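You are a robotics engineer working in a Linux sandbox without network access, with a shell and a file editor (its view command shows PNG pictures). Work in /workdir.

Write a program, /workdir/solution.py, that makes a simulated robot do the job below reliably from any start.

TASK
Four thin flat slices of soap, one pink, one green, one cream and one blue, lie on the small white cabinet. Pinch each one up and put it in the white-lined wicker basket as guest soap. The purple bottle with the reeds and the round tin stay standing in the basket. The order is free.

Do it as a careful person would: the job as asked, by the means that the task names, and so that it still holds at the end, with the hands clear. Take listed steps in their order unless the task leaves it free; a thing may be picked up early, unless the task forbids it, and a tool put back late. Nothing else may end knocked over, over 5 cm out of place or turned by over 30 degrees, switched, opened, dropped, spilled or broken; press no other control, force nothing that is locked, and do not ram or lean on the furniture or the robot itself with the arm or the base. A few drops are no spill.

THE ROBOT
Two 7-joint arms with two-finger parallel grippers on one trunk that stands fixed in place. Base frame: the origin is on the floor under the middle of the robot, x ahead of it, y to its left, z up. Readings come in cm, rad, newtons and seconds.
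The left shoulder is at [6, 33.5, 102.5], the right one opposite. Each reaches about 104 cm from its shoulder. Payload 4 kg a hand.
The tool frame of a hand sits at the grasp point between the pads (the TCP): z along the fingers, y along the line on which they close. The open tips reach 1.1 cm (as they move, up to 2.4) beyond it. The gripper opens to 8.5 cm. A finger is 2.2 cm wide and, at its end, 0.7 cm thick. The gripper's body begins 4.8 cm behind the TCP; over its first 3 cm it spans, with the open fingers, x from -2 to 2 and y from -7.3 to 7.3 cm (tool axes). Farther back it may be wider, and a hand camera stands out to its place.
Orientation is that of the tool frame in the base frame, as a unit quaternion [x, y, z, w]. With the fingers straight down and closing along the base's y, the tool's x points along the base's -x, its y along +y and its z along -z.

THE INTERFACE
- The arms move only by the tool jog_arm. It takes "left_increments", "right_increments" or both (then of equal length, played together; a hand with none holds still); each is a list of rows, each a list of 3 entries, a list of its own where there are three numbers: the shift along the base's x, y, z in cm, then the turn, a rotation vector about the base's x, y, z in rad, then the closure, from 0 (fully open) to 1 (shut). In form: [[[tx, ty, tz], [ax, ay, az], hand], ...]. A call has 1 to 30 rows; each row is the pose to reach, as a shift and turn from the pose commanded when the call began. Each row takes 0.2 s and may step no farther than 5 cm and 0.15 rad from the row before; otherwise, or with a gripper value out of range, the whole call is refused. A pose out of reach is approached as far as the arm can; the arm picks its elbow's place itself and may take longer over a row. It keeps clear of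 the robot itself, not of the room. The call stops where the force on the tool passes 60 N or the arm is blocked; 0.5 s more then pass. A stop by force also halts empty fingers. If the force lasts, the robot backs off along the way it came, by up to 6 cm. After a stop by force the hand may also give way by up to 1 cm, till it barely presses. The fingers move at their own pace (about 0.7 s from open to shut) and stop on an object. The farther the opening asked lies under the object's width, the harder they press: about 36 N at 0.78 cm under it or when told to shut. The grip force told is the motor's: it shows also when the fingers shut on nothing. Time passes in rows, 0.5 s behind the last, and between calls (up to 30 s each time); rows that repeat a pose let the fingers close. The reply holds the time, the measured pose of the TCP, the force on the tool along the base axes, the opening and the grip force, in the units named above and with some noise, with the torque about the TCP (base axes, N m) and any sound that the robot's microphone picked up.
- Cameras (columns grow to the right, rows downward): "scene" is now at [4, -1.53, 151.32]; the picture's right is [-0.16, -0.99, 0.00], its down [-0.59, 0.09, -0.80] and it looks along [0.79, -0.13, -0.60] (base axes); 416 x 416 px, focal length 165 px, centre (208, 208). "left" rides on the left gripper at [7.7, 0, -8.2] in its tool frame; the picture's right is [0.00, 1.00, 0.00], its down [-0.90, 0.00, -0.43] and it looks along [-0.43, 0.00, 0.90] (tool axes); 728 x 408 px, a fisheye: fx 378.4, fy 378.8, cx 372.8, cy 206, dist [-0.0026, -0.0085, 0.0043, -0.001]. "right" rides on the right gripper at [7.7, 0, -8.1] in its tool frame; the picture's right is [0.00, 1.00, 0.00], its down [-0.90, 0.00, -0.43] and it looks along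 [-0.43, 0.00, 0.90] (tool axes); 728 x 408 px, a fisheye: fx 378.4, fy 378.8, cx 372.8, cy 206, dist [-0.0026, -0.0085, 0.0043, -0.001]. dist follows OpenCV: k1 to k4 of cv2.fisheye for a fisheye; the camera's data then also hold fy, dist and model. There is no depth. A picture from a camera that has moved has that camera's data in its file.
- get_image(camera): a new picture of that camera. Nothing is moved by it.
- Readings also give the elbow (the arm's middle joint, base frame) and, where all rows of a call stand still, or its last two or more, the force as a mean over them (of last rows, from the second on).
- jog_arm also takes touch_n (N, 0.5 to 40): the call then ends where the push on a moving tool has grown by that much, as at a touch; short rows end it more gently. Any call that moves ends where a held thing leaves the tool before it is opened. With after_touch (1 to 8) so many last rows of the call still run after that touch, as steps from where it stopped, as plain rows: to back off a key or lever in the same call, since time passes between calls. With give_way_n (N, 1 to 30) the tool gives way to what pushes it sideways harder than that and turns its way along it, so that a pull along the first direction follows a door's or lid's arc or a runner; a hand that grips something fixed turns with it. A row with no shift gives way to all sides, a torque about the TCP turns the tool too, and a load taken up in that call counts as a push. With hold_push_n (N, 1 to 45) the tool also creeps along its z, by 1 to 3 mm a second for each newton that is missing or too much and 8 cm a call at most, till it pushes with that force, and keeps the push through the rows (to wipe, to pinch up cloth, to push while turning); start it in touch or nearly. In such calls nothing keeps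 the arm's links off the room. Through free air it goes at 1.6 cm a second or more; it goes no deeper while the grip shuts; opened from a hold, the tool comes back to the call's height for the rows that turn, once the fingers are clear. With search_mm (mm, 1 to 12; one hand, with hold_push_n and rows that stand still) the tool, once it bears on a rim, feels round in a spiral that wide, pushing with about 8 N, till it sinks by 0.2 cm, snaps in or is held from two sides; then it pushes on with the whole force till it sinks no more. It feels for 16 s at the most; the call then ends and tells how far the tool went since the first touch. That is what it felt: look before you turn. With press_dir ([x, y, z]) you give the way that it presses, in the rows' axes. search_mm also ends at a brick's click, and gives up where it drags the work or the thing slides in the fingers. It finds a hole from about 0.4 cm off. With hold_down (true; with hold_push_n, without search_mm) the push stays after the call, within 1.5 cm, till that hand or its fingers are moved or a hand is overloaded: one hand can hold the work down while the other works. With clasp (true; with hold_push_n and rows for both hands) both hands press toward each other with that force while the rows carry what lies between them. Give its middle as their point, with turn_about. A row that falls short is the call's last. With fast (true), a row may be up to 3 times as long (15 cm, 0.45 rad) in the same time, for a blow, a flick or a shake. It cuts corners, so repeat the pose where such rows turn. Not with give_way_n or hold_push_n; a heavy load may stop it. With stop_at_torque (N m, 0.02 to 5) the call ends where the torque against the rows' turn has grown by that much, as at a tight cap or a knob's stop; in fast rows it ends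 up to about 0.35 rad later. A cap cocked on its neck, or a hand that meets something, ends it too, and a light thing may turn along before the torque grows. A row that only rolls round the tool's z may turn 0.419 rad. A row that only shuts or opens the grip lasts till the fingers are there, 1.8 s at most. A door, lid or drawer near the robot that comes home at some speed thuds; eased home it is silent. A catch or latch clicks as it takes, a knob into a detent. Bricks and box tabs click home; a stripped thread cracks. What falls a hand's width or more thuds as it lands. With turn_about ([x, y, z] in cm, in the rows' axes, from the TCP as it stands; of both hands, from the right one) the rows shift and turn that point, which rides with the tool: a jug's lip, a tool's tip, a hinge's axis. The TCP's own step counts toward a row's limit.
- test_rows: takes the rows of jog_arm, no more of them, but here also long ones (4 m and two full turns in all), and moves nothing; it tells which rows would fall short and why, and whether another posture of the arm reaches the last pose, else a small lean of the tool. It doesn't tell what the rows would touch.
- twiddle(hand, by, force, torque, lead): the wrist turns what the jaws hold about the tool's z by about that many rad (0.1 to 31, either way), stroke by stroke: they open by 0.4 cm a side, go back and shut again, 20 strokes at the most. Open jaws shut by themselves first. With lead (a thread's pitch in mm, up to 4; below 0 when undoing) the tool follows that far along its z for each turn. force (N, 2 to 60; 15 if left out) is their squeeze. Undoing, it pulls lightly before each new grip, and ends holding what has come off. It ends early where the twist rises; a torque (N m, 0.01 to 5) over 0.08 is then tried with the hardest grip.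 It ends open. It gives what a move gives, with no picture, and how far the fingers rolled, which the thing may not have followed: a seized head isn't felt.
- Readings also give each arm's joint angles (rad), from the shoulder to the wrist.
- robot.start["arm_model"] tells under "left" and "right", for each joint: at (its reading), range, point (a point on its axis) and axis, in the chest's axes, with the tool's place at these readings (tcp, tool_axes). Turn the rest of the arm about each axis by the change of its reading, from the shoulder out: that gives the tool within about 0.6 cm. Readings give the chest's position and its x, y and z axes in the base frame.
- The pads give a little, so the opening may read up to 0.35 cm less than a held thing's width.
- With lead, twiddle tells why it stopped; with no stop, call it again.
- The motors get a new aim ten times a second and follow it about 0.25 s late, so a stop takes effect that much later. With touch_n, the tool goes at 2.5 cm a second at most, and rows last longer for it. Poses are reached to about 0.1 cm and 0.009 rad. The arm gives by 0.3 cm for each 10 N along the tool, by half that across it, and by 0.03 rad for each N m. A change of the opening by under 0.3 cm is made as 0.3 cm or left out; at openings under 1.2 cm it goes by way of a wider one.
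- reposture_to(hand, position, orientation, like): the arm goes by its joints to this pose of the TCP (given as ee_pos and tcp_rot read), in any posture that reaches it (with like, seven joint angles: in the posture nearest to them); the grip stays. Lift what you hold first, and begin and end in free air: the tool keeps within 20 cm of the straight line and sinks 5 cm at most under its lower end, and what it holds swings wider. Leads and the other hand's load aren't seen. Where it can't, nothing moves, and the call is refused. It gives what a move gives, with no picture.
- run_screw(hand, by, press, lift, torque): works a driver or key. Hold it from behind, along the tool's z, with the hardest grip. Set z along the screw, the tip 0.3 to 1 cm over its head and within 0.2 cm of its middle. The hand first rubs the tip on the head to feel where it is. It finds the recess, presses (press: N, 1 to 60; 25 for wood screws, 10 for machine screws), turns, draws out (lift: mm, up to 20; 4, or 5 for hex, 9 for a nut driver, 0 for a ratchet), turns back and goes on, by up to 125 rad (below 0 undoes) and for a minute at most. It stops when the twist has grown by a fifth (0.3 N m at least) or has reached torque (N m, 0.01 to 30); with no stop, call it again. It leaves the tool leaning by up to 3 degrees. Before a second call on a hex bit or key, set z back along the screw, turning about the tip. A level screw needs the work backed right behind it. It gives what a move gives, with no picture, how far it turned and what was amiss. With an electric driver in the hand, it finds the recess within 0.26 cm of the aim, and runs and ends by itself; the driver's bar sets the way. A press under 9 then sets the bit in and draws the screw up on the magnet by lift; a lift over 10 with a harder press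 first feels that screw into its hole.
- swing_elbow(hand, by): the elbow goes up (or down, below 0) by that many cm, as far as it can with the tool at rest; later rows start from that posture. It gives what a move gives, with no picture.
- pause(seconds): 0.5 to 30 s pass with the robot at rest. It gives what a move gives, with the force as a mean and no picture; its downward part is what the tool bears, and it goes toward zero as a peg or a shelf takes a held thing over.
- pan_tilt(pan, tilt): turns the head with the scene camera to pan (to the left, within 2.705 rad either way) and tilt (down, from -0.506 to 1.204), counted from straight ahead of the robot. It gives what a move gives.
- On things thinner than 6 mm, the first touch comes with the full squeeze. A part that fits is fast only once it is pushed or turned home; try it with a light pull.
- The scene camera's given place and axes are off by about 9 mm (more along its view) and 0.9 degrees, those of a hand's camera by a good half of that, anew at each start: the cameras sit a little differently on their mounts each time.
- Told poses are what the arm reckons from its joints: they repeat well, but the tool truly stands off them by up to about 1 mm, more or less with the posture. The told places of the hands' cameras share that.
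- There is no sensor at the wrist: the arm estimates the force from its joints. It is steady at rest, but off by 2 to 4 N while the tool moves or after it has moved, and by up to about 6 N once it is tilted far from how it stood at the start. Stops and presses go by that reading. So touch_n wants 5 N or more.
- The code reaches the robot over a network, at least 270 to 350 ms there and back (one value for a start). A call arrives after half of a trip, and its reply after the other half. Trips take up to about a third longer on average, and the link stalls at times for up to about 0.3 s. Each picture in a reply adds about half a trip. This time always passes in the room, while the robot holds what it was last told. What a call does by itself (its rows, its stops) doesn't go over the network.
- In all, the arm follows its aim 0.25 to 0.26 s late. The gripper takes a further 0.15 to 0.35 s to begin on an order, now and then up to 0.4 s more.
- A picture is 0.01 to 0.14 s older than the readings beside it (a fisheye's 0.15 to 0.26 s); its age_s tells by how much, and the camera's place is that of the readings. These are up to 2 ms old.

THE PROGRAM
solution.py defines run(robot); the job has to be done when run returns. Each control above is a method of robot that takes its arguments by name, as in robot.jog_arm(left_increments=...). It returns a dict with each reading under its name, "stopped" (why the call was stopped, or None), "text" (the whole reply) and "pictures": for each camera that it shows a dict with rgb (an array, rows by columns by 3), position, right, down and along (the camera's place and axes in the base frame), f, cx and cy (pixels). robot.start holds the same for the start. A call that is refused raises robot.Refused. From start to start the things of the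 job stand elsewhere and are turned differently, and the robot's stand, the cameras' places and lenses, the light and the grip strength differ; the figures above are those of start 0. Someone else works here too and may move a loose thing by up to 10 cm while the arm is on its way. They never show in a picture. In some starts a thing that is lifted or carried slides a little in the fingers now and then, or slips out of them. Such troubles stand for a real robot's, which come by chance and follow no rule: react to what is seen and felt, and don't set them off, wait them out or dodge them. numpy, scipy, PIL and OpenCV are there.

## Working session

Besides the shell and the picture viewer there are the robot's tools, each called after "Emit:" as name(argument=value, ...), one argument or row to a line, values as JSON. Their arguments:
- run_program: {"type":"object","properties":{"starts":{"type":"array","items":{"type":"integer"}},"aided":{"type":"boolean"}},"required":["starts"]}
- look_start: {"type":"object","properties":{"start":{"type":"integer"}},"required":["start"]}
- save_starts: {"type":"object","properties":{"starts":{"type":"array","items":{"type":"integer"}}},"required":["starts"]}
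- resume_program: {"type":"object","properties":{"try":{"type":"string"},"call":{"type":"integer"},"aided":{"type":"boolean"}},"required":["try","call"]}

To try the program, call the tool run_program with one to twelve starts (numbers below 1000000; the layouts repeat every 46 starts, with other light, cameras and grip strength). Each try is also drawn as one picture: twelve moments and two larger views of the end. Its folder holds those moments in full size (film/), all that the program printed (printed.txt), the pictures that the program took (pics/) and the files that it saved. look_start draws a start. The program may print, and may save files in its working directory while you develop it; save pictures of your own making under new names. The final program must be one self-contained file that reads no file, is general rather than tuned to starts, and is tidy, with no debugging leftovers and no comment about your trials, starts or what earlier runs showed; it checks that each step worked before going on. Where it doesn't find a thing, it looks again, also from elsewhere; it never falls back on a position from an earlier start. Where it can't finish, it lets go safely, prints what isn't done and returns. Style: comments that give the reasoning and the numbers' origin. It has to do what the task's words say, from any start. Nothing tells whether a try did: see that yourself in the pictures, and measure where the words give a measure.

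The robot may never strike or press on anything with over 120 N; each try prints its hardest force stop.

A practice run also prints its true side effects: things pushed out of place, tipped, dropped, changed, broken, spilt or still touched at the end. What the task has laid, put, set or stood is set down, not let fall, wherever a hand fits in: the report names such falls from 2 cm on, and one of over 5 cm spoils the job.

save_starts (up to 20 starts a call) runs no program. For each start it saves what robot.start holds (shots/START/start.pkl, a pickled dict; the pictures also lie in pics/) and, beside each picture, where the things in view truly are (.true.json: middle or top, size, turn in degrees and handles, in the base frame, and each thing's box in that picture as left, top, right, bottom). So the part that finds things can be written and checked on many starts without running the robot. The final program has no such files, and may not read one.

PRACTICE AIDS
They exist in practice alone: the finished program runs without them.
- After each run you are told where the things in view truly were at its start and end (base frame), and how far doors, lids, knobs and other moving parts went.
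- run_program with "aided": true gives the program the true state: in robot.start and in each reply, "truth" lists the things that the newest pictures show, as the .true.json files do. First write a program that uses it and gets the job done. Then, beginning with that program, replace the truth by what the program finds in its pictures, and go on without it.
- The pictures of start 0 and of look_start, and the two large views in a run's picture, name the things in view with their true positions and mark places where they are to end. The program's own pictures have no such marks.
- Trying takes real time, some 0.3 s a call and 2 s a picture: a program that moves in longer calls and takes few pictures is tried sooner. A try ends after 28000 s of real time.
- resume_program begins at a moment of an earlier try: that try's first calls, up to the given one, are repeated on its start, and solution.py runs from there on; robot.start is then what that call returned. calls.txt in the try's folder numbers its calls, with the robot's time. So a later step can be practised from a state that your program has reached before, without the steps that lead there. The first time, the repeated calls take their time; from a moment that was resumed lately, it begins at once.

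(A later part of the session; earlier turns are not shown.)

View /workdir/pics/m.png

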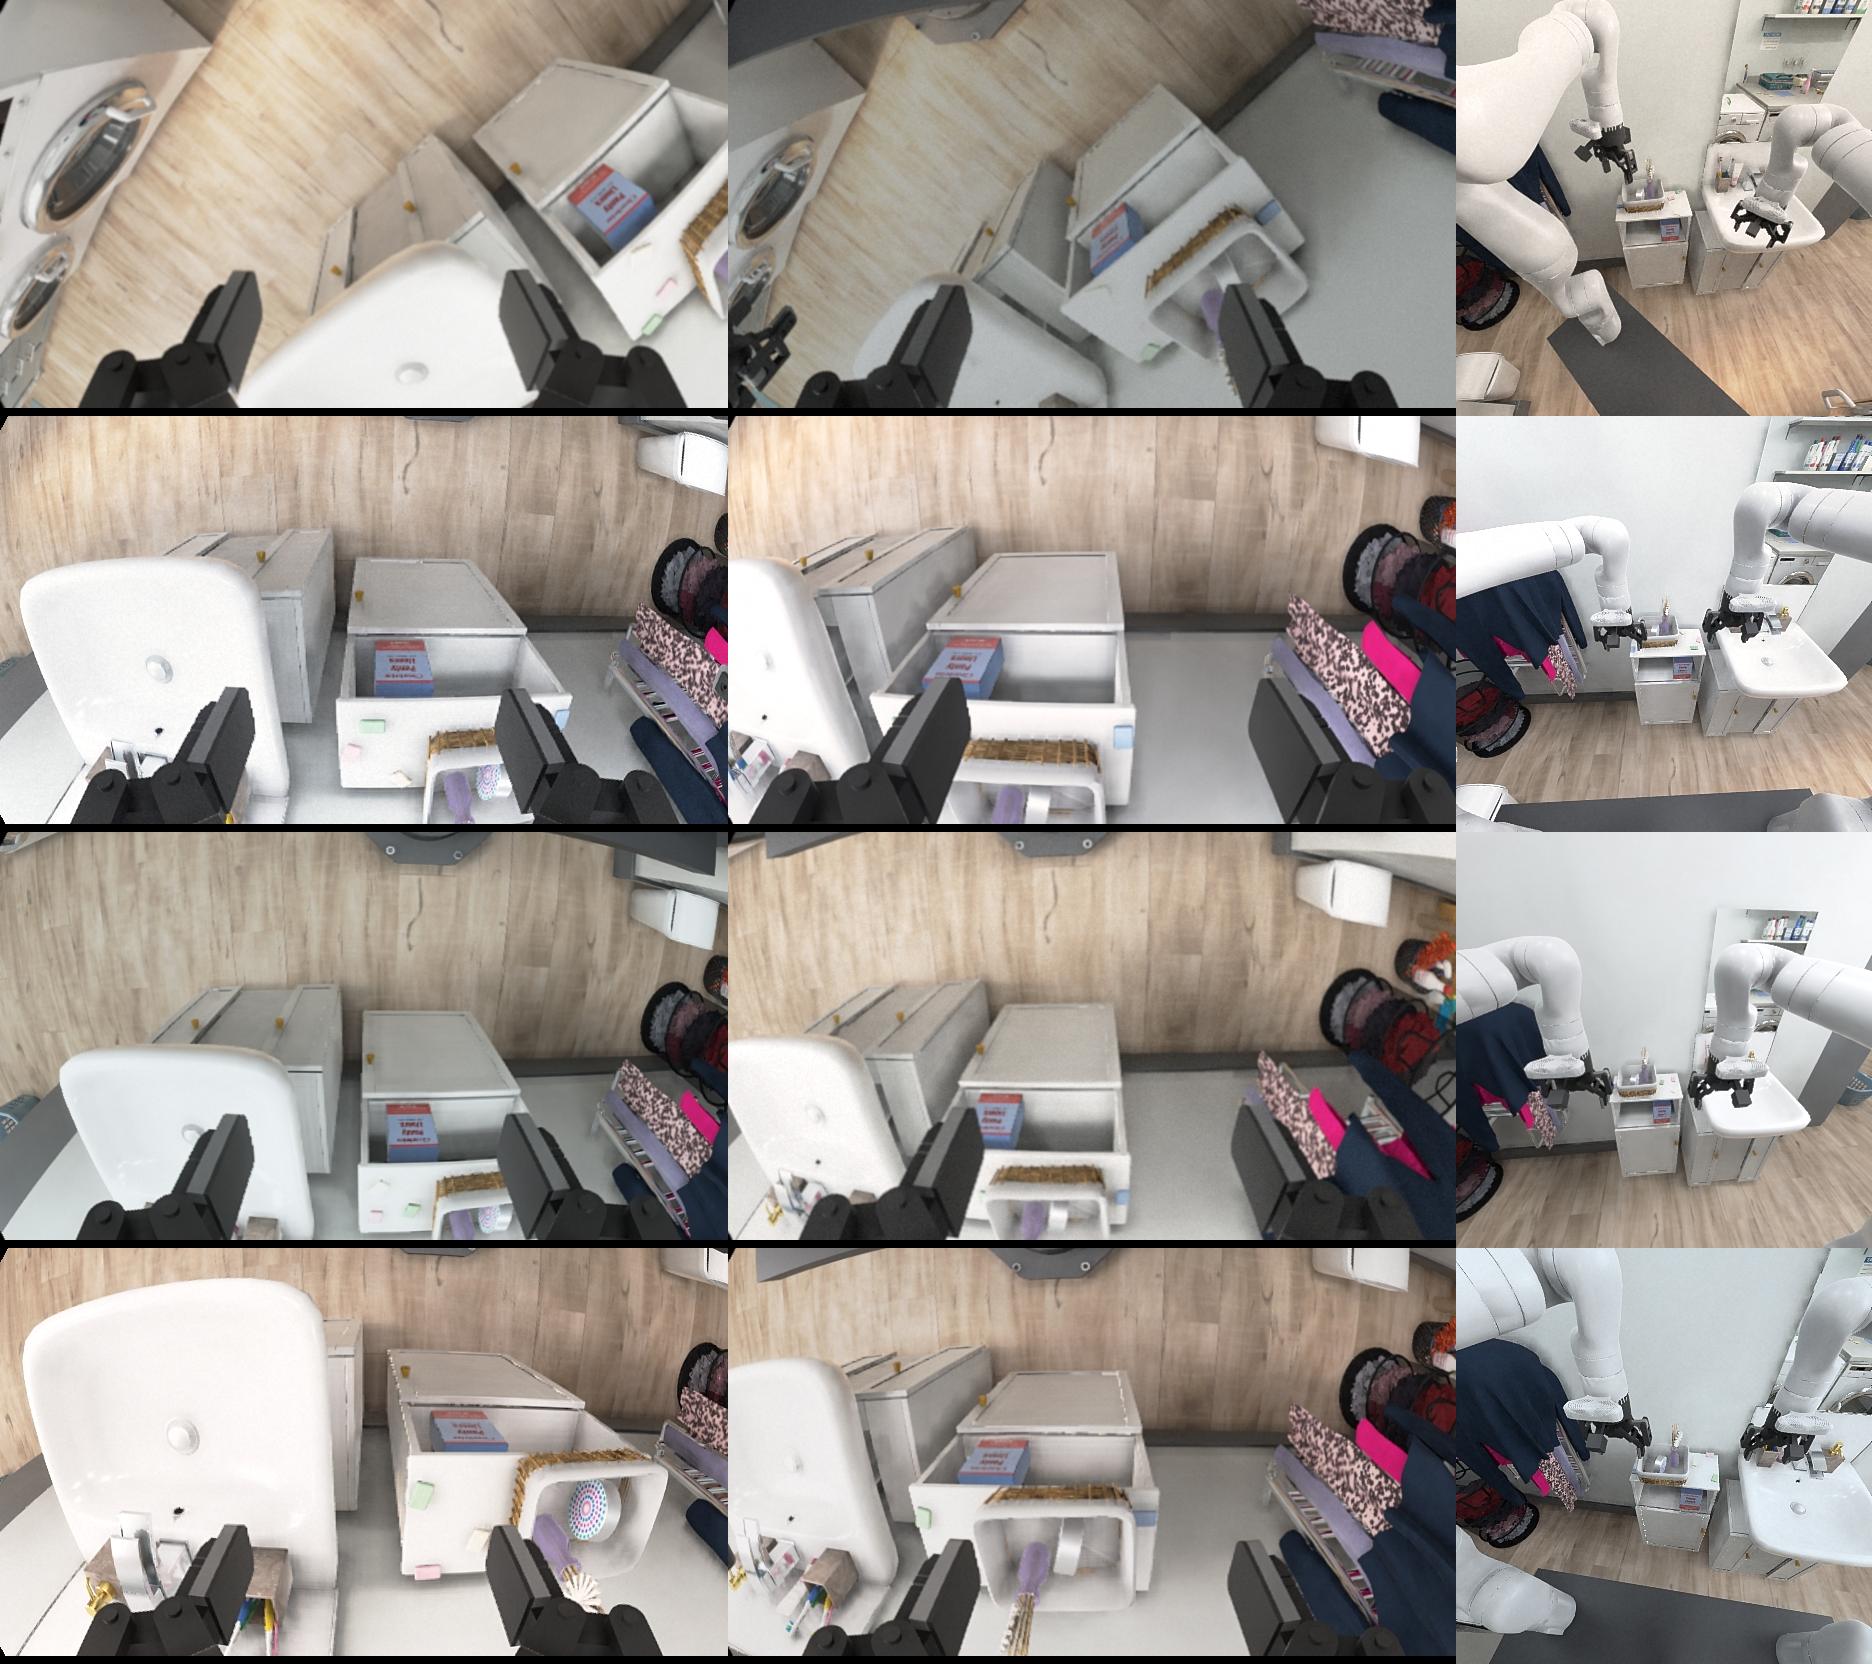

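```bash
mkdir -p /workdir/dev && cd /workdir && cat > dev/base.py <<'EOF'
import numpy as np, pickle, time
from scipy.spatial.transform import Rotation as Rot
DOWN = np.diag([-1.,1,-1])
def rz(a): return Rot.from_euler('z',a,degrees=True).as_matrix()
def ry(a): return Rot.from_euler('y',a,degrees=True).as_matrix()
def rx(a): return Rot.from_euler('x',a,degrees=True).as_matrix()
class B:
    def __init__(s,robot):
        s.r=robot; s.last=robot.start; s.cl={'left':0.,'right':0.}; s.shots=[]
        for h in s.cl: s.cl[h]=float(np.clip(1-s.last[h+'_finger_gap']/8.5,0,1))
    def pose(s,h): return np.array(s.last[h+'_ee_pos']),Rot.from_quat(s.last[h+'_tcp_rot']).as_matrix()
    def go(s,h,p=None,R=None,cl=None,step=3.,**kw):
        p0,R0=s.pose(h)
        p=p0 if p is None else np.array(p,float); R=R0 if R is None else R
        if cl is not None: s.cl[h]=cl
        rv=Rot.from_matrix(R@R0.T).as_rotvec()
        n=int(max(1,np.ceil(np.linalg.norm(p-p0)/step),np.ceil(np.linalg.norm(rv)/0.12)))
        n=min(n,30)
        rows=[[((p-p0)*k/n).tolist(),(rv*k/n).tolist(),s.cl[h]] for k in range(1,n+1)]
        t=time.time()
        s.last=s.r.jog_arm(**{h+'_increments':rows},**kw)
        p1,R1=s.pose(h)
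        print(h,'go',p.round(2),'err',(p1-p).round(2),round(Rot.from_matrix(R@R1.T).magnitude(),4),'gap',s.last[h+'_finger_gap'],'F',s.last[h+'_contact_force'],'q',s.last[h+'_joint angles'],s.last['stopped'],'t',s.last['time_s'],round(time.time()-t,1))
        return s.last
    def shot(s,c,tag=''):
        r=s.r.get_image(camera=c)
        p=dict(r['pictures'][c])
        s.shots.append(dict(cam=c,tag=tag,pic=p,state={k:v for k,v in s.last.items() if k!='pictures'},reply={k:v for k,v in r.items() if k!='pictures'}))
        return r
    def save(s): pickle.dump(s.shots,open('shots.pkl','wb'))
EOF
cat dev/base.py > solution.py; cat >> solution.py <<'EOF'
def run(robot):
    b=B(robot)
    r=b.go('right',[60,-12,105],DOWN)
    print(r['text']); print(list(r.keys()), list(r['pictures'].keys()))
    r=b.shot('right'); print(r['text']); print(list(r.keys()))
    b.go('right',[68,-14,92],DOWN); b.shot('right')
    b.go('right',[68,-14,108],DOWN)
    b.go('right',[66,2,108],ry(20)@DOWN); b.shot('right')
    b.go('right',[45,-25,110],DOWN)
    b.go('left',[66,10,108],ry(20)@DOWN); b.shot('left')
    b.go('left',[70,12,106],rz(-90)@ry(10)@DOWN); b.shot('left')
    b.go('left',[71,12,94],rz(-90)@DOWN); b.shot('left')
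    b.go('left',[70,20,94],rz(-90)@DOWN); b.shot('left')
    b.go('left',[45,15,110],DOWN)
    # right camera looks level along +y at the left hand
    R=rz(90)@ry(-64.5)@DOWN
    b.go('right',[45,-25,110],rz(-90)@DOWN)
    R=rz(-90)@ry(90)@DOWN
    b.go('right',[45,-6,118],R); b.shot('right','side')
    b.go('left',cl=0.7); b.shot('right','side')
    b.go('left',R=rz(-45)@DOWN); b.shot('right','diag')
    b.go('left',R=rz(-90)@DOWN); b.shot('right','back')
    b.go('left',cl=0.0); b.shot('right','back')
    b.go('left',cl=0.5); b.shot('right','back')
    b.go('left',R=rz(-180)@DOWN,cl=0.7); b.shot('right','side2')
    b.go('left',R=rz(-260)@DOWN); b.shot('right','front')
    for c in [0.1,0.2,0.3,0.4,0.5,0.6,0.7,0.8,0.9,1.0]: b.go('left',cl=c)
    b.save()
EOF
```

```text
(no output)
```

Emit:
run_program(
  starts=[0],
  aided=true,
)

```text
start 0: the program ran to its end; ended at 71 s after 44 calls; force stops 0; side effects: none; picture: runs/004_start0/film.png
truly, at the start (base frame, cm): soap end middle [74.8, -15.5, 78.7], turned -2.0 degrees; wicker basket top [71.5, 4.5, 78.7], turned 0.0 degrees; soap end middle [65.4, -13.0, 78.7], turned 143.0 degrees; soap end middle [71.8, -10.2, 78.7], turned 20.0 degrees; soap end middle [69.0, 16.7, 78.7], turned 90.0 degrees; diffuser flower middle [75.1, -0.6, 88.9], turned -20.0 degrees
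truly, at the end (base frame, cm): soap end middle [74.8, -15.5, 78.7], turned -2.0 degrees; wicker basket top [71.5, 4.5, 78.7], turned 0.0 degrees; soap end middle [65.4, -13.0, 78.7], turned 143.0 degrees; soap end middle [69.0, 16.7, 78.7], turned 90.0 degrees; diffuser flower middle [75.1, -0.6, 88.9], turned -20.0 degrees; patterned tin middle [70.5, 6.0, 82.9], turned -12.0 degrees; diffuser reed middle [74.7, 0.8, 89.8], turned -110.0 degrees; diffuser reed middle [75.1, 1.3, 90.0], turned -155.0 degrees; diffuser reed middle [74.7, 0.1, 89.6], turned -65.0 degrees; diffuser reed middle [75.8, 1.3, 90.2], turned 160.0 degrees; diffuser reed middle [75.9, -0.3, 90.8], turned 25.0 degrees; diffuser reed middle [76.3, 0.8, 90.4], turned 115.0 degrees; diffuser reed middle [76.3, 0.2, 90.6], turned 70.0 degrees; wicker basket middle [71.5, 4.5, 82.6], turned 3.0 degrees; reed diffuser bottle middle [75.5, 0.5, 84.1], turned -20.0 degrees
.328, 0.597, 1.67, 2.159] None t 35.6 2.8
left go [ 44.97  14.97 109.97] err [0.04 0.03 0.04] 0.0079 gap 2.55 F [0.2, -1.7, -1.8] q [-0.314, 0.733, -1.604, 1.326, 0.754, 1.777, 2.819] None t 38.5 3.5
left go [ 45.01  15.   110.01] err [-0.13 -0.03 -0.07] 0.2738 gap 2.55 F [-0.2, -1.5, -1.3] q [-0.223, 0.997, -2.0, 1.34, 1.044, 2.051, 3.061] None t 41.0 3.0
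left go [ 44.88  14.97 109.94] err [-0.01 -0.02  0.04] 0.0049 gap 8.51 F [-0.3, -1.7, -0.9] q [-0.223, 0.995, -1.998, 1.339, 1.042, 2.051, 3.061] None t 43.5 2.4
left go [ 44.87  14.95 109.98] err [0. 0. 0.] 0.0 gap 4.23 F [-0.3, -1.5, -0.9] q [-0.223, 0.995, -1.998, 1.339, 1.042, 2.051, 3.061] None t 45.8 2.1
left go [ 44.87  14.95 109.98] err [-0.01 -0.01 -0.12] 1.8474 gap 2.55 F [0.2, -1.5, -1.0] q [-0.223, 0.997, -1.997, 1.34, 1.042, 2.049, 3.06] None t 47.9 2.0
left go [ 44.86  14.94 109.86] err [ 0.01 -0.03  0.04] 0.0063 gap 2.55 F [-1.0, -0.9, -1.4] q [-0.241, 0.483, -1.131, 1.332, 0.435, 1.595, 0.565] None t 54.6 7.9
left go [ 44.87  14.91 109.9 ] err [ 0.    0.02 -0.01] 0.0 gap 7.64 F [-1.1, -1.5, -0.7] q [-0.243, 0.482, -1.131, 1.332, 0.435, 1.593, 0.567] None t 57.1 2.4
left go [ 44.87  14.93 109.89] err [0. 0. 0.] 0.0 gap 6.83 F [-1.1, -1.4, -0.7] q [-0.243, 0.482, -1.131, 1.332, 0.435, 1.593, 0.567] None t 58.6 1.7
left go [ 44.87  14.93 109.89] err [0. 0. 0.] 0.0 gap 5.91 F [-1.2, -1.5, -0.8] q [-0.243, 0.482, -1.131, 1.332, 0.435, 1.593, 0.567] None t 60.1 2.0
left go [ 44.87  14.93 109.89] err [0. 0. 0.] 0.0 gap 5.13 F [-1.1, -1.6, -0.7] q [-0.243, 0.482, -1.131, 1.332, 0.435, 1.593, 0.567] None t 61.4 1.5
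left go [ 44.87  14.93 109.89] err [0. 0. 0.] 0.0 gap 4.23 F [-1.2, -1.5, -0.6] q [-0.243, 0.482, -1.131, 1.332, 0.435, 1.593, 0.567] None t 62.8 1.7
left go [ 44.87  14.93 109.89] err [0. 0. 0.] 0.0 gap 3.45 F [-1.0, -1.4, -0.6] q [-0.243, 0.482, -1.131, 1.332, 0.435, 1.593, 0.567] None t 64.7 2.3
left go [ 44.87  14.93 109.89] err [0. 0. 0.] 0.0 gap 2.53 F [-1.2, -1.4, -0.7] q [-0.243, 0.482, -1.131, 1.332, 0.435, 1.593, 0.567] None t 66.3 1.8
left go [ 44.87  14.93 109.89] err [0. 0. 0.] 0.0 gap 1.73 F [-1.2, -1.5, -0.8] q [-0.243, 0.482, -1.131, 1.332, 0.435, 1.593, 0.567] None t 67.6 1.6
left go [ 44.87  14.93 109.89] err [0. 0. 0.] 0.0 gap 0.87 F [-1.0, -1.5, -0.7] q [-0.243, 0.482, -1.131, 1.332, 0.435, 1.593, 0.567] None t 69.0 1.7
left go [ 44.87  14.93 109.89] err [0. 0. 0.] 0.0 gap 0.0 F [-1.1, -1.5, -0.6] q [-0.243, 0.482, -1.131, 1.332, 0.435, 1.593, 0.567] None t 70.5 1.8
```

```bash
cd /workdir/runs/004_start0; ls . pics | head -120 | tr '\n' ' '; cut -c1-330 printed.txt | head -62; head -8 calls.txt | cut -c1-200
```

```text
.: calls.txt film film.png pics printed.txt shots.pkl solution.py  pics: 000_left.json 000_left.png 000_right.json 000_right.png 000_scene.json 000_scene.png 002_right.json 002_right.png 005_right.json 005_right.png 008_right.json 008_right.png 012_left.json 012_left.png 015_left.json 015_left.png 017_left.json 017_left.png 019_left.json 019_left.png 025_right.json 025_right.png 028_right.json 028_right.png 030_right.json 030_right.png 033_right.json 033_right.png 035_right.json 035_right.png 037_right.json 037_right.png 040_right.json 040_right.png 043_right.json 043_right.png right go [ 60. -12. 105.] err [ 0.02  0.07 -0.01] 0.002 gap 8.51 F [-0.3, 0.0, 0.1] q [0.07, 0.803, -0.85, 0.836, 0.572, 1.684, 2.477] None t 2.5 3.5
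time_s: 2.5
left_ee_pos: [41.71, 19.3, 116.37]
left_tcp_rot: [-0.001, 1.0, -0.001, 0.0]
left_contact_force: [-0.3, -1.1, 0.2]
left_moment: [0.12, -0.13, -0.05]
left_finger_gap: 8.51
left_gripper_force: 0.1
left_joint angles: [0.079, 0.187, -0.365, 1.288, 0.065, 1.679, 2.709]
left_elbow: [13.61, 32.99, 143.89]
right_ee_pos: [60.02, -11.93, 104.99]
right_tcp_rot: [0.0, 1.0, 0.0, -0.001]
right_contact_force: [-0.3, 0.0, 0.1]
right_moment: [-0.11, -0.03, -0.12]
right_finger_gap: 8.51
right_gripper_force: 0.1
right_joint angles: [0.07, 0.803, -0.85, 0.836, 0.572, 1.684, 2.477]
right_elbow: [35.89, -31.6, 132.01]
right joints allow a turn about the tool's z of: [5.934, -0.698]
chest position: [0.01, -0.0, 102.49]
chest axes: [[1.0, 0.0, 0.0], [0.0, 1.0, 0.0], [0.0, 0.0, 1.0]]
head pan, tilt: [-0.159, 0.642]
['stopped', 'text', 'time_s', 'left_ee_pos', 'left_tcp_rot', 'left_contact_force', 'left_moment', 'left_finger_gap', 'left_gripper_force', 'left_joint angles', 'left_elbow', 'right_ee_pos', 'right_tcp_rot', 'right_contact_force', 'right_moment', 'right_finger_gap', 'right_gripper_force', 'right_joint angles', 'right_elbow', "rig
taken
['stopped', 'text', 'taken', 'truth', 'pictures']
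right go [ 68. -14.  92.] err [0.03 0.   0.05] 0.002 gap 8.51 F [-2.5, -2.5, -0.5] q [0.063, 1.035, -0.777, 0.764, 0.646, 1.515, 2.571] None t 5.2 3.2
right go [ 68. -14. 108.] err [-0.03 -0.05 -1.54] 0.0063 gap 8.51 F [1.0, -0.8, -1.9] q [0.288, 1.073, -0.693, 0.044, 0.682, 2.032, 2.826] None t 8.2 3.3
right go [ 66.   2. 108.] err [  1.97 -16.07  -1.57] 0.3531 gap 8.51 F [1.0, -0.8, -1.8] q [0.286, 1.073, -0.693, 0.044, 0.682, 2.032, 2.826] None t 9.2 1.3
right go [ 45. -25. 110.] err [-0.16  0.   -0.05] 0.0045 gap 8.51 F [1.7, -1.4, -0.9] q [-0.529, 0.351, -1.049, 1.44, 0.305, 1.522, 2.634] None t 13.0 5.3
left go [ 66.  10. 108.] err [-9.09  3.62  3.11] 0.1572 gap 8.51 F [-0.9, -0.6, -2.0] q [0.236, 0.812, -0.37, 0.468, 0.18, 2.054, 2.691] None t 16.0 4.5
left go [ 70.  12. 106.] err [-12.69   1.49   4.83] 1.5199 gap 8.51 F [-0.3, -1.7, -1.2] q [0.298, 0.805, -0.112, 0.461, 0.007, 2.047, 2.813] None t 18.1 2.3
left go [71. 12. 94.] err [-9.36  1.03 11.32] 1.0303 gap 8.51 F [-0.4, -0.5, -1.2] q [0.134, 1.038, -1.304, 0.461, 1.038, 2.051, 3.058] None t 21.4 3.3
left go [70. 20. 94.] err [-8.24 -6.72 10.97] 1.0022 gap 8.51 F [-0.6, -1.9, -1.5] q [0.112, 1.051, -1.381, 0.501, 1.098, 2.046, 3.054] None t 23.0 1.5
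left go [ 45.  15. 110.] err [-0.05 -0.02  0.  ] 0.0057 gap 8.51 F [-0.3, -0.2, -1.6] q [-0.316, 0.607, -1.401, 1.332, 0.6, 1.67, 2.157] None t 25.7 2.9
right go [ 45. -25. 110.] err [-0.03  0.    0.02] 0.0024 gap 8.51 F [1.0, -0.4, -1.2] q [-0.309, 0.264, -0.681, 1.44, 0.168, 1.494, 1.204] None t 29.4 4.7
right go [ 45.  -6. 118.] err [0.1  0.   0.02] 0.0 gap 8.51 F [2.1, -2.0, -0.7] q [-0.785, 0.677, -1.035, 1.925, -1.223, 1.093, 2.271] None t 33.1 4.9
left go [ 44.97  14.97 109.97] err [0. 0. 0.] 0.0 gap 2.55 F [-1.1, -1.9, -1.5] q [-0.318, 0.611, -1.401, 1.328, 0.597, 1.67, 2.159] None t 35.6 2.8
left go [ 44.97  14.97 109.97] err [0.04 0.03 0.04] 0.0079 gap 2.55 F [0.2, -1.7, -1.8] q [-0.314, 0.733, -1.604, 1.326, 0.754, 1.777, 2.819] None t 38.5 3.5
left go [ 45.01  15.   110.01] err [-0.13 -0.03 -0.07] 0.2738 gap 2.55 F [-0.2, -1.5, -1.3] q [-0.223, 0.997, -2.0, 1.34, 1.044, 2.051, 3.061] None t 41.0 3.0
left go [ 44.88  14.97 109.94] err [-0.01 -0.02  0.04] 0.0049 gap 8.51 F [-0.3, -1.7, -0.9] q [-0.223, 0.995, -1.998, 1.339, 1.042, 2.051, 3.061] None t 43.5 2.4
left go [ 44.87  14.95 109.98] err [0. 0. 0.] 0.0 gap 4.23 F [-0.3, -1.5, -0.9] q [-0.223, 0.995, -1.998, 1.339, 1.042, 2.051, 3.061] None t 45.8 2.1
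left go [ 44.87  14.95 109.98] err [-0.01 -0.01 -0.12] 1.8474 gap 2.55 F [0.2, -1.5, -1.0] q [-0.223, 0.997, -1.997, 1.34, 1.042, 2.049, 3.06] None t 47.9 2.0
left go [ 44.86  14.94 109.86] err [ 0.01 -0.03  0.04] 0.0063 gap 2.55 F [-1.0, -0.9, -1.4] q [-0.241, 0.483, -1.131, 1.332, 0.435, 1.595, 0.565] None t 54.6 7.9
left go [ 44.87  14.91 109.9 ] err [ 0.    0.02 -0.01] 0.0 gap 7.64 F [-1.1, -1.5, -0.7] q [-0.243, 0.482, -1.131, 1.332, 0.435, 1.593, 0.567] None t 57.1 2.4
left go [ 44.87  14.93 109.89] err [0. 0. 0.] 0.0 gap 6.83 F [-1.1, -1.4, -0.7] q [-0.243, 0.482, -1.131, 1.332, 0.435, 1.593, 0.567] None t 58.6 1.7
left go [ 44.87  14.93 109.89] err [0. 0. 0.] 0.0 gap 5.91 F [-1.2, -1.5, -0.8] q [-0.243, 0.482, -1.131, 1.332, 0.435, 1.593, 0.567] None t 60.1 2.0
left go [ 44.87  14.93 109.89] err [0. 0. 0.] 0.0 gap 5.13 F [-1.1, -1.6, -0.7] q [-0.243, 0.482, -1.131, 1.332, 0.435, 1.593, 0.567] None t 61.4 1.5
left go [ 44.87  14.93 109.89] err [0. 0. 0.] 0.0 gap 4.23 F [-1.2, -1.5, -0.6] q [-0.243, 0.482, -1.131, 1.332, 0.435, 1.593, 0.567] None t 62.8 1.7
left go [ 44.87  14.93 109.89] err [0. 0. 0.] 0.0 gap 3.45 F [-1.0, -1.4, -0.6] q [-0.243, 0.482, -1.131, 1.332, 0.435, 1.593, 0.567] None t 64.7 2.3
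left go [ 44.87  14.93 109.89] err [0. 0. 0.] 0.0 gap 2.53 F [-1.2, -1.4, -0.7] q [-0.243, 0.482, -1.131, 1.332, 0.435, 1.593, 0.567] None t 66.3 1.8
left go [ 44.87  14.93 109.89] err [0. 0. 0.] 0.0 gap 1.73 F [-1.2, -1.5, -0.8] q [-0.243, 0.482, -1.131, 1.332, 0.435, 1.593, 0.567] None t 67.6 1.6
left go [ 44.87  14.93 109.89] err [0. 0. 0.] 0.0 gap 0.87 F [-1.0, -1.5, -0.7] q [-0.243, 0.482, -1.131, 1.332, 0.435, 1.593, 0.567] None t 69.0 1.7
left go [ 44.87  14.93 109.89] err [0. 0. 0.] 0.0 gap 0.0 F [-1.1, -1.5, -0.6] q [-0.243, 0.482, -1.131, 1.332, 0.435, 1.593, 0.567] None t 70.5 1.8
1 2.5 s jog_arm
2 2.9 s get_image
3 5.2 s jog_arm
4 5.6 s get_image
5 8.2 s jog_arm
6 9.2 s jog_arm
7 9.6 s get_image
8 13.0 s jog_arm
```

```bash
cd /workdir; cat > dev/mont.py <<'EOF'
import sys
from PIL import Image
# usage: mont.py cols scale files...
cols=int(sys.argv[1]); sc=float(sys.argv[2]); fs=sys.argv[3:]
ims=[Image.open(f).convert('RGB') for f in fs]
ims=[i.resize((int(i.width*sc),int(i.height*sc)),Image.LANCZOS) for i in ims]
w=max(i.width for i in ims); h=max(i.height for i in ims)
W=Image.new('RGB',(w*cols,h*((len(ims)+cols-1)//cols)))
for k,i in enumerate(ims): W.paste(i,(w*(k%cols),h*(k//cols)))
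W.save('/workdir/pics/m.png')
EOF
cd runs/004_start0/pics; sed -n 23p ../printed.txt | cut -c320-; python3 /workdir/dev/mont.py 2 1 002_right.png 005_right.png 025_right.png 028_right.png 033_right.png 043_right.png
```

```text
lbow', "right joints allow a turn about the tool's z of", 'chest position', 'chest axes', 'head pan, tilt', 'truth', 'pictures'] []
```

View /workdir/pics/m.png

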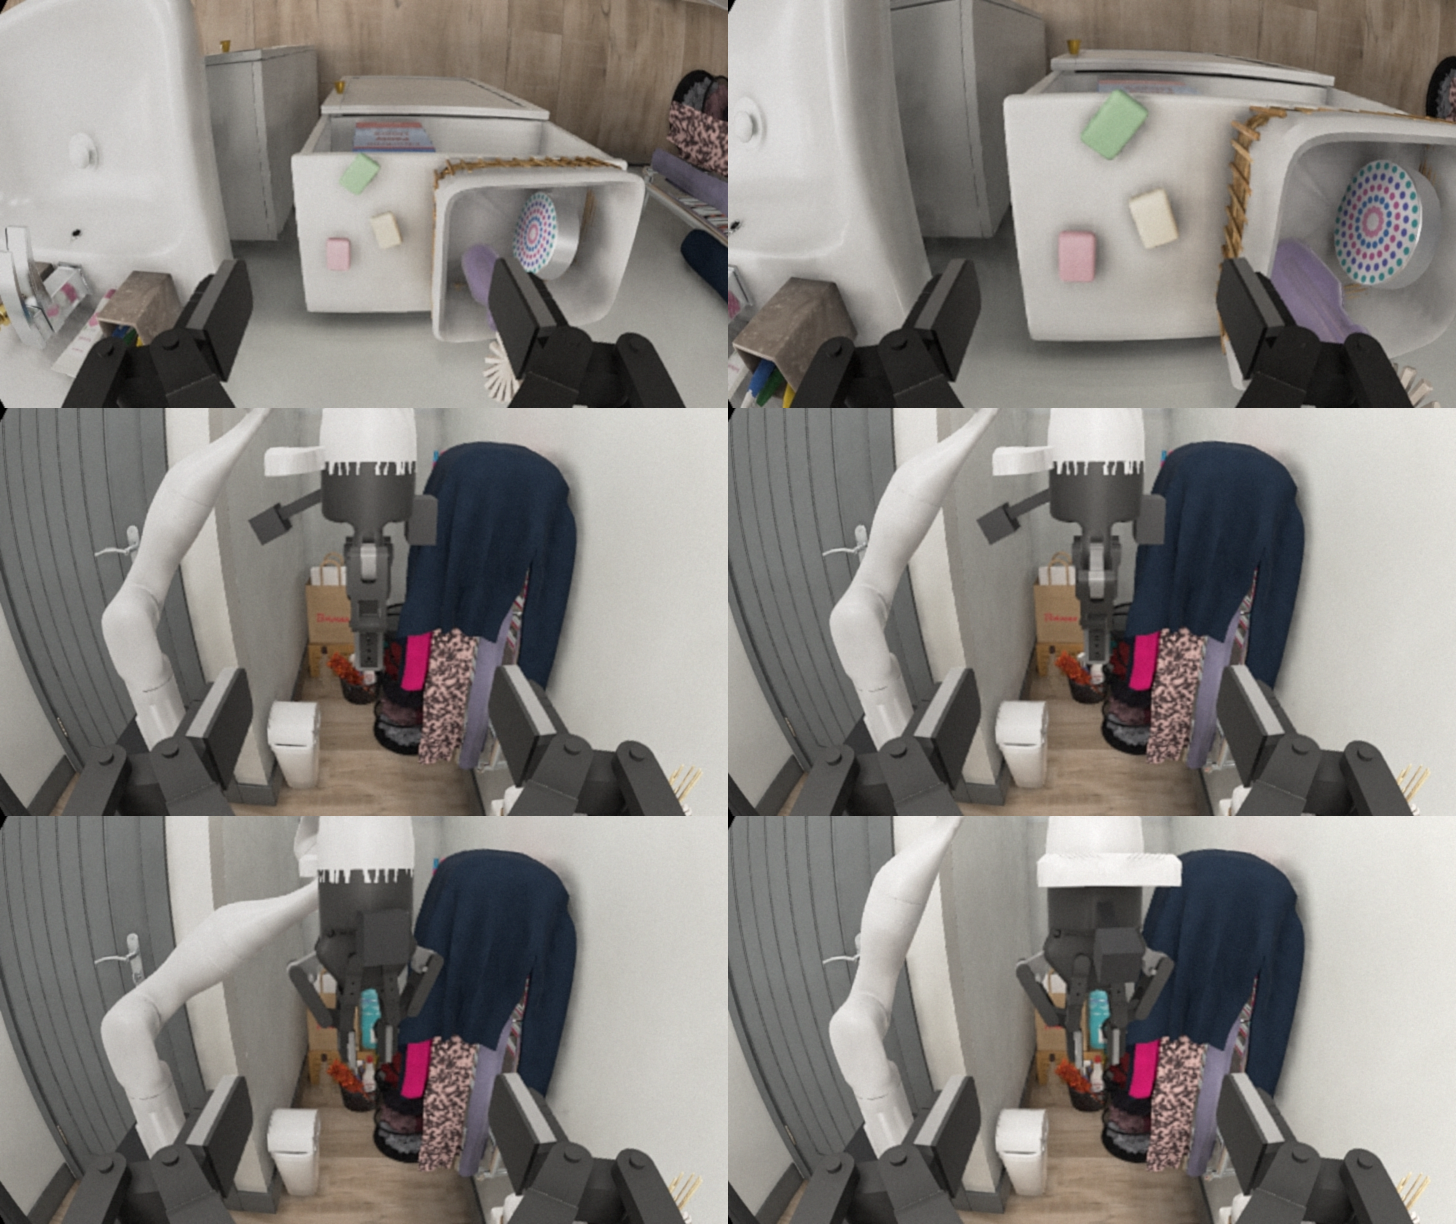

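```bash
cd /workdir; cat > dev/cam.py <<'EOF'
import numpy as np, cv2
def proj(p,X):
    d=np.asarray(X,float)-p['position']
    x,y,z=d@p['right'],d@p['down'],d@p['along']
    if 'dist' not in p:
        return np.stack([p['cx']+p['f']*x/z,p['cy']+p['f']*y/z],-1)
    r=np.hypot(x,y)+1e-12; t=np.arctan2(r,z); k=p['dist']
    td=t*(1+k[0]*t**2+k[1]*t**4+k[2]*t**6+k[3]*t**8)
    return np.stack([p['cx']+p['f']*td*x/r,p['cy']+p['fy']*td*y/r],-1)
def rect(p,o,u,v,ur,vr,s=30,grid=1):
    us=np.arange(ur[0],ur[1],1/s); vs=np.arange(vr[0],vr[1],1/s)
    U,V=np.meshgrid(us,vs)
    X=np.asarray(o)+U[...,None]*np.asarray(u)+V[...,None]*np.asarray(v)
    m=(proj(p,X)-0.5).astype(np.float32)
    im=cv2.remap(p['rgb'],m[...,0],m[...,1],cv2.INTER_CUBIC)
    if grid:
        ov=im.copy()
        for a in range(int(np.ceil(ur[0])),int(ur[1])+1):
            if a%grid: continue
            c=int(round((a-ur[0])*s)); cv2.line(ov,(c,0),(c,im.shape[0]),(255,0,0) if a%5==0 else (0,255,255),1)
        for a in range(int(np.ceil(vr[0])),int(vr[1])+1):
            if a%grid: continue
            c=int(round((a-vr[0])*s)); cv2.line(ov,(0,c),(im.shape[1],c),(255,0,0) if a%5==0 else (0,255,255),1)
        im=cv2.addWeighted(im,.7,ov,.3,0)
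        for a in range(int(np.ceil(ur[0])),int(ur[1])+1):
            if a%5==0: cv2.putText(im,str(a),(int((a-ur[0])*s)+2,12),0,.45,(255,0,0),1)
        for a in range(int(np.ceil(vr[0])),int(vr[1])+1):
            if a%5==0: cv2.putText(im,str(a),(2,int((a-vr[0])*s)-2),0,.45,(255,0,0),1)
    return im
EOF
cat > dev/t.py <<'EOF'
import pickle,numpy as np,cv2
from cam import *
from scipy.spatial.transform import Rotation as Rot
S=pickle.load(open('/workdir/runs/004_start0/shots.pkl','rb'))
ims=[]
for i,ax in [(8,0),(14,1)]:
    s=S[i]; o=np.array(s['state']['left_ee_pos']); R=Rot.from_quat(s['state']['left_tcp_rot']).as_matrix()
    p=dict(s['pic']); p['rgb']=(255*(p['rgb']/255.)**0.6).astype(np.uint8)
    print(R.T@(p['position']-o))
    ims.append(rect(p,o,R[:,ax],R[:,2],(-11,11),(-20,4),36))
cv2.imwrite('/workdir/pics/m.png',np.hstack(ims)[...,::-1])
print(S[1]['reply'])
EOF
cd dev; python3 t.py
```

```text
[  0.22871584 -29.13299734 -15.50492358]
[ 28.45723374   5.00897217 -15.90601916]
{'stopped': None, 'text': 'taken', 'taken': '', 'truth': [{'name': 'soap end', 'centre': [74.8, -15.5, 78.7], 'size': [4.0, 2.6, 1.0], 'yaw': -2.0, 'tilt': 0, 'foot_top_z': [78.2, 79.2]}, {'name': 'wicker basket', 'top': [71.5, 4.5, 78.7], 'size': [14.0, 17.0], 'yaw': 0.0}, {'name': 'soap end', 'centre': [65.4, -13.0, 78.7], 'size': [4.0, 2.6, 1.0], 'yaw': 143.0, 'tilt': 0, 'foot_top_z': [78.2, 79.2]}, {'name': 'soap end', 'centre': [71.8, -10.2, 78.7], 'size': [4.0, 2.6, 1.0], 'yaw': 20.0, 'tilt': 0, 'foot_top_z': [78.2, 79.2]}, {'name': 'soap end', 'centre': [69.0, 16.7, 78.7], 'size': [4.0, 2.6, 1.0], 'yaw': 90.0, 'tilt': 0, 'foot_top_z': [78.2, 79.2]}, {'name': 'diffuser flower', 'centre': [75.1, -0.6, 88.9], 'size': [6.8, 0.9, 19.2], 'yaw': -20.0, 'tilt': 2, 'foot_top_z': [79.3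, 98.5]}, {'name': 'diffuser reed', 'centre': [75.9, -0.3, 90.8], 'size': [0.3, 0.3, 23.1], 'yaw': 25.0, 'tilt': 2, 'foot_top_z': [79.3, 102.4]}, {'name': 'diffuser reed', 'centre': [74.7, 0.8, 89.8], 'size': [0.3, 0.3, 21.1], 'yaw': -110.0, 'tilt': 2, 'foot_top_z': [79.3, 100.4]}, {'name': 'diffuser reed', 'centre': [75.1, 1.3, 90.0], 'size': [0.3, 0.3, 21.5], 'yaw': -155.0, 'tilt': 2, 'foot_top_z': [79.3, 100.8]}, {'name': 'diffuser reed', 'centre': [75.8, 1.3, 90.2], 'size': [0.3, 0.3, 21.9], 'yaw': 160.0, 'tilt': 2, 'foot_top_z': [79.3, 101.2]}, {'name': 'reed diffuser bottle', 'centre': [75.5, 0.5, 84.1], 'size': [4.4, 4.4, 10.8], 'yaw': -20.0, 'tilt': 0, 'foot_top_z': [78.7, 89.5]}, {'name': 'wicker basket', 'centre': [71.5, 4.5, 82.6], 'size': [17.0, 20.0, 8.8], 'yaw': 3.0, 'tilt': 0, 'foot_top_z': [78.2, 87.0]}, {'name': 'patterned tin', 'centre': [70.5, 6.0, 82.9], 'size': [8.8, 2.8, 8.4], 'yaw': -12.0, 'tilt': 0, 'foot_top_z': [78.7, 87.1]}, {'name': 'tongue cleaner', 'centre': [82.7, -37.0, 91.3], 'size': [0.6, 0.6, 21.5], 'yaw': 1.0, 'tilt': 14, 'foot_top_z': [80.8, 101.9]}, {'name': 'toothbrush', 'centre': [81.5, -38.1, 90.0], 'size': [1.2, 1.8, 18.6], 'yaw': -59.0, 'tilt': 16, 'foot_top_z': [80.8, 99.2]}, {'name': 'panty liners box', 'centre': [67.5, -9.0, 63.5], 'size': [10.0, 5.0, 15.0], 'yaw': -90.0, 'tilt': 0, 'foot_top_z': [56.0, 71.0]}]}
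```

View /workdir/pics/m.png

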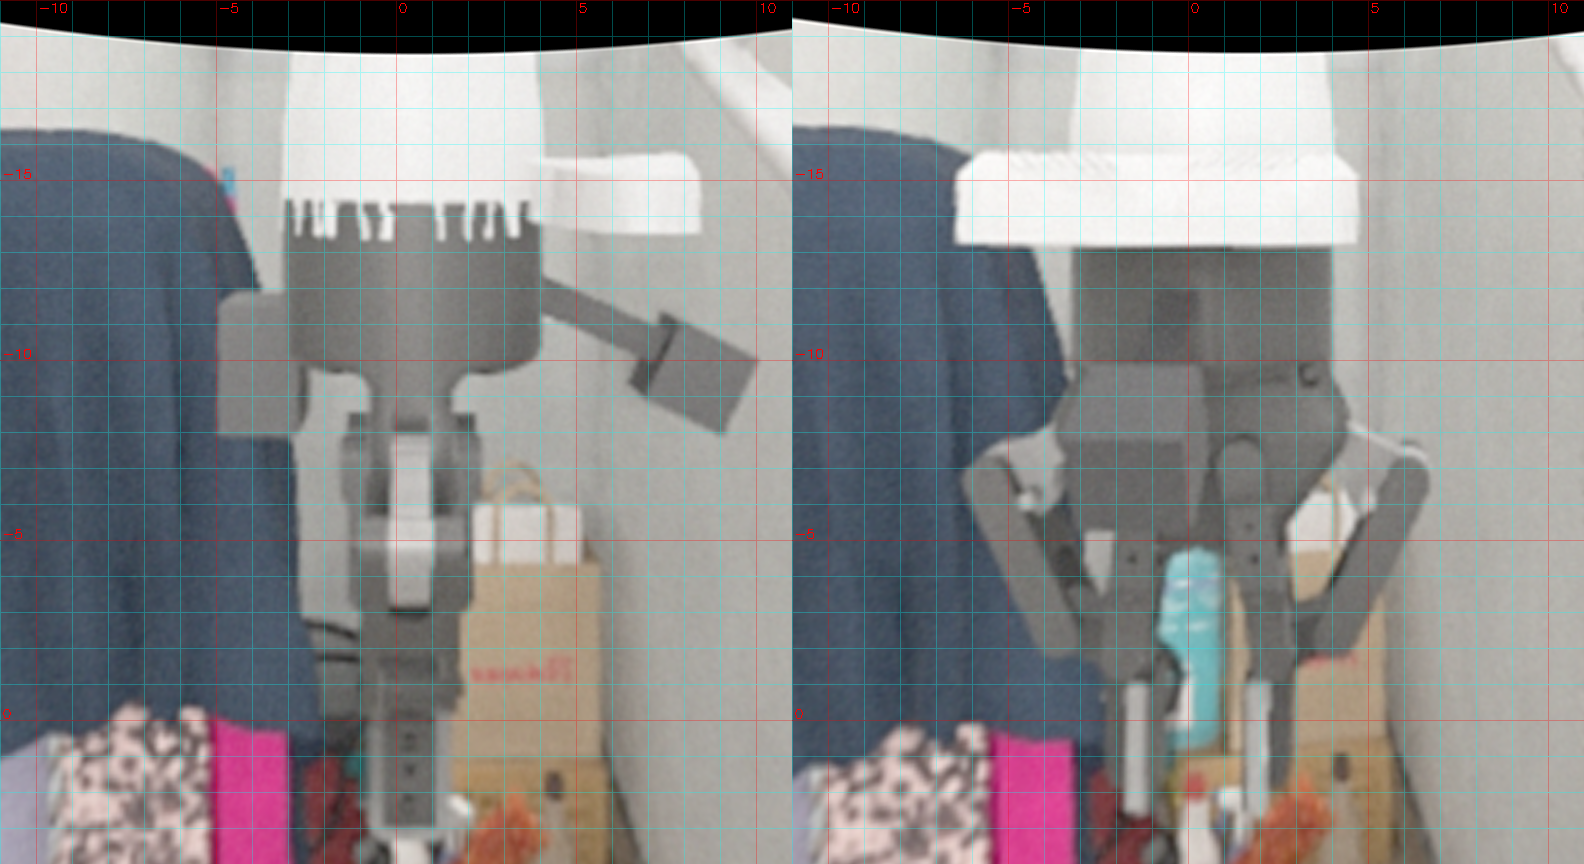

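```bash
cd /workdir; cat > dev/kin.py <<'EOF'
import numpy as np
from scipy.spatial.transform import Rotation as Rot
class Kin:
    def __init__(s,m,chest):
        s.at=np.array(m['at']); s.rng=np.array(m['range']); s.pt=np.array(m['point'])+chest
        s.ax=np.array(m['axis']); s.ax/=np.linalg.norm(s.ax,axis=1)[:,None]
        s.tcp=np.array(m['tcp'])+chest; s.R0=np.array(m['tool_axes']).T
    def fk(s,q):
        R=np.eye(3); t=np.zeros(3); P=[];A=[]
        for i in range(7):
            P.append(R@s.pt[i]+t); A.append(R@s.ax[i])
            Ri=Rot.from_rotvec(s.ax[i]*(q[i]-s.at[i])).as_matrix()
            t=R@(s.pt[i]-Ri@s.pt[i])+t; R=R@Ri
        return R@s.tcp+t,R@s.R0,np.array(P),np.array(A)
EOF
cat > dev/t.py <<'EOF'
import pickle,numpy as np
from kin import *
np.set_printoptions(precision=2,suppress=True)
d=pickle.load(open('/workdir/shots/0/start.pkl','rb'))
for h in ['left','right']:
    k=Kin(d['arm_model'][h],np.array(d['chest position']))
    p,R,P,A=k.fk(np.zeros(7)); print(h,p,'\n',R,'\n',np.hstack([P,A]))
S=pickle.load(open('/workdir/runs/004_start0/shots.pkl','rb'))
for s in S[:8]:
    h=s['cam'];k=Kin(d['arm_model'][h],np.array(d['chest position']))
    p,R,P,A=k.fk(s['state'][h+'_joint angles']); print(p-s['state'][h+'_ee_pos'],np.linalg.norm(P[5]-P[1]))
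    o=np.array(s['state'][h+'_ee_pos']); R=Rot.from_quat(s['state'][h+'_tcp_rot']).as_matrix(); c=s['pic']
    print('   ',R.T@(c['position']-o),(R.T@c['along']).round(4).tolist(),(R.T@c['right']).round(4).tolist(),c['age_s'])
EOF
cd dev; python3 t.py; cd ..
cat dev/base.py > solution.py; cat >> solution.py <<'EOF'
def T(az,tilt,spin=0):
    return rz(az)@ry(-tilt)@rz(spin-az)@DOWN
def run(robot):
    b=B(robot)
    b.go('right',[40,-30,112],DOWN)
    h='left'
    for p,R in [([52,12,108],T(0,15)),([58,4,106],T(-20,15,40)),([62,12,104],T(-20,15,90)),([70,4,106],T(-20,20,90)),([69,12,98],T(-20,10,90)),([70,11,93],T(-20,5,90)),
                ([70,22,94],T(-60,15,90)),([66,24,100],T(-60,15,140)),([64,12,100],T(-20,10,180)),([64,10,94],T(-20,10,180)),([66,12,98],T(-20,10,230)),([69,12,98],T(-20,10,270)),([70,16,92],T(-70,15,270)),([69,12,100],T(-20,10,270)),
                ([55,12,104],T(-20,10,180)),([55,12,104],T(-20,10,90)),([55,8,96],T(0,20,0)),([54,6,86],T(0,40,0))]:
        b.go(h,p,R); b.shot(h)
    b.go(h,[40,30,112],DOWN)
    h='right'
    for p,R in [([52,-12,108],T(0,15)),([58,-4,106],T(20,15,40)),([64,-12,100],T(20,15,90)),([70,-12,94],T(70,20,90)),([70,-15,88],T(80,45,90)),([60,-5,100],T(20,10,140)),([60,0,98],T(20,10,180))]:
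        b.go(h,p,R); b.shot(h)
    b.save()
EOF
```

```text
left [  6.02  32.87 206.96] 
 [[-1. -0. -0.]
 [ 0. -1. -0.]
 [-0. -0.  1.]] 
 [[  6.01  33.    89.65   0.     0.    -1.  ]
 [  6.01  33.54 102.49   0.     1.     0.  ]
 [  6.01  34.17 123.53   0.     0.     1.  ]
 [  6.01  33.54 144.57   0.     1.     0.  ]
 [  6.02  32.89 165.41   0.    -0.     1.  ]
 [  6.02  32.89 176.01   0.     1.     0.  ]
 [  6.02  32.86 192.75  -0.    -0.     1.  ]]
right [  6.01 -32.85 206.95] 
 [[-1. -0. -0.]
 [ 0. -1.  0.]
 [-0.  0.  1.]] 
 [[  6.01 -33.    89.65   0.     0.     1.  ]
 [  6.01 -33.54 102.49   0.     1.     0.  ]
 [  6.01 -34.18 123.53   0.    -0.    -1.  ]
 [  6.01 -33.53 144.57   0.     1.    -0.  ]
 [  6.01 -32.9  165.42   0.    -0.    -1.  ]
 [  6.01 -32.88 176.     0.     1.    -0.  ]
 [  6.   -32.86 192.75   0.    -0.    -1.  ]]
[0.05 0.06 0.03] 67.16093940155677
    [ 7.87  0.04 -8.03] [-0.4326, 0.0009, 0.9016] [0.001, 1.0, -0.0005] 0.206
[ 0.03  0.02 -0.  ] 68.19100604090477
    [ 7.89  0.02 -7.98] [-0.4312, -0.0007, 0.9023] [0.0008, 1.0, 0.0012] 0.22
[ 0.   -0.06 -0.02] 73.49416520869129
    [ 7.87  0.07 -8.05] [-0.4306, 0.0015, 0.9025] [0.0011, 1.0, -0.0011] 0.223
[ 0.   -0.03 -0.01] 71.51107243003516
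    [ 7.78  0.18 -8.08] [-0.4313, -0.0003, 0.9022] [0.0013, 1.0, 0.001] 0.199
[ 0.06  0.02 -0.01] 71.60015246962651
    [ 7.75  0.17 -8.1 ] [-0.4316, -0.0009, 0.9021] [0.0005, 1.0001, 0.0012] 0.195
[-0.03 -0.01  0.03] 71.50177246991522
    [ 7.83  0.1  -8.12] [-0.431, -0.0011, 0.9024] [0.0002, 1.0, 0.0013] 0.207
[-0.04 -0.06 -0.  ] 71.14725520777448
    [ 7.81  0.07 -8.08] [-0.4296, 0.0014, 0.903] [0.0017, 1.0, -0.0008] 0.194
[-0.04  0.02  0.04] 42.55647931349292
    [ 7.63 -0.18 -8.08] [-0.4322, 0.0008, 0.9018] [0.0015, 1.0, 0.0] 0.229
```

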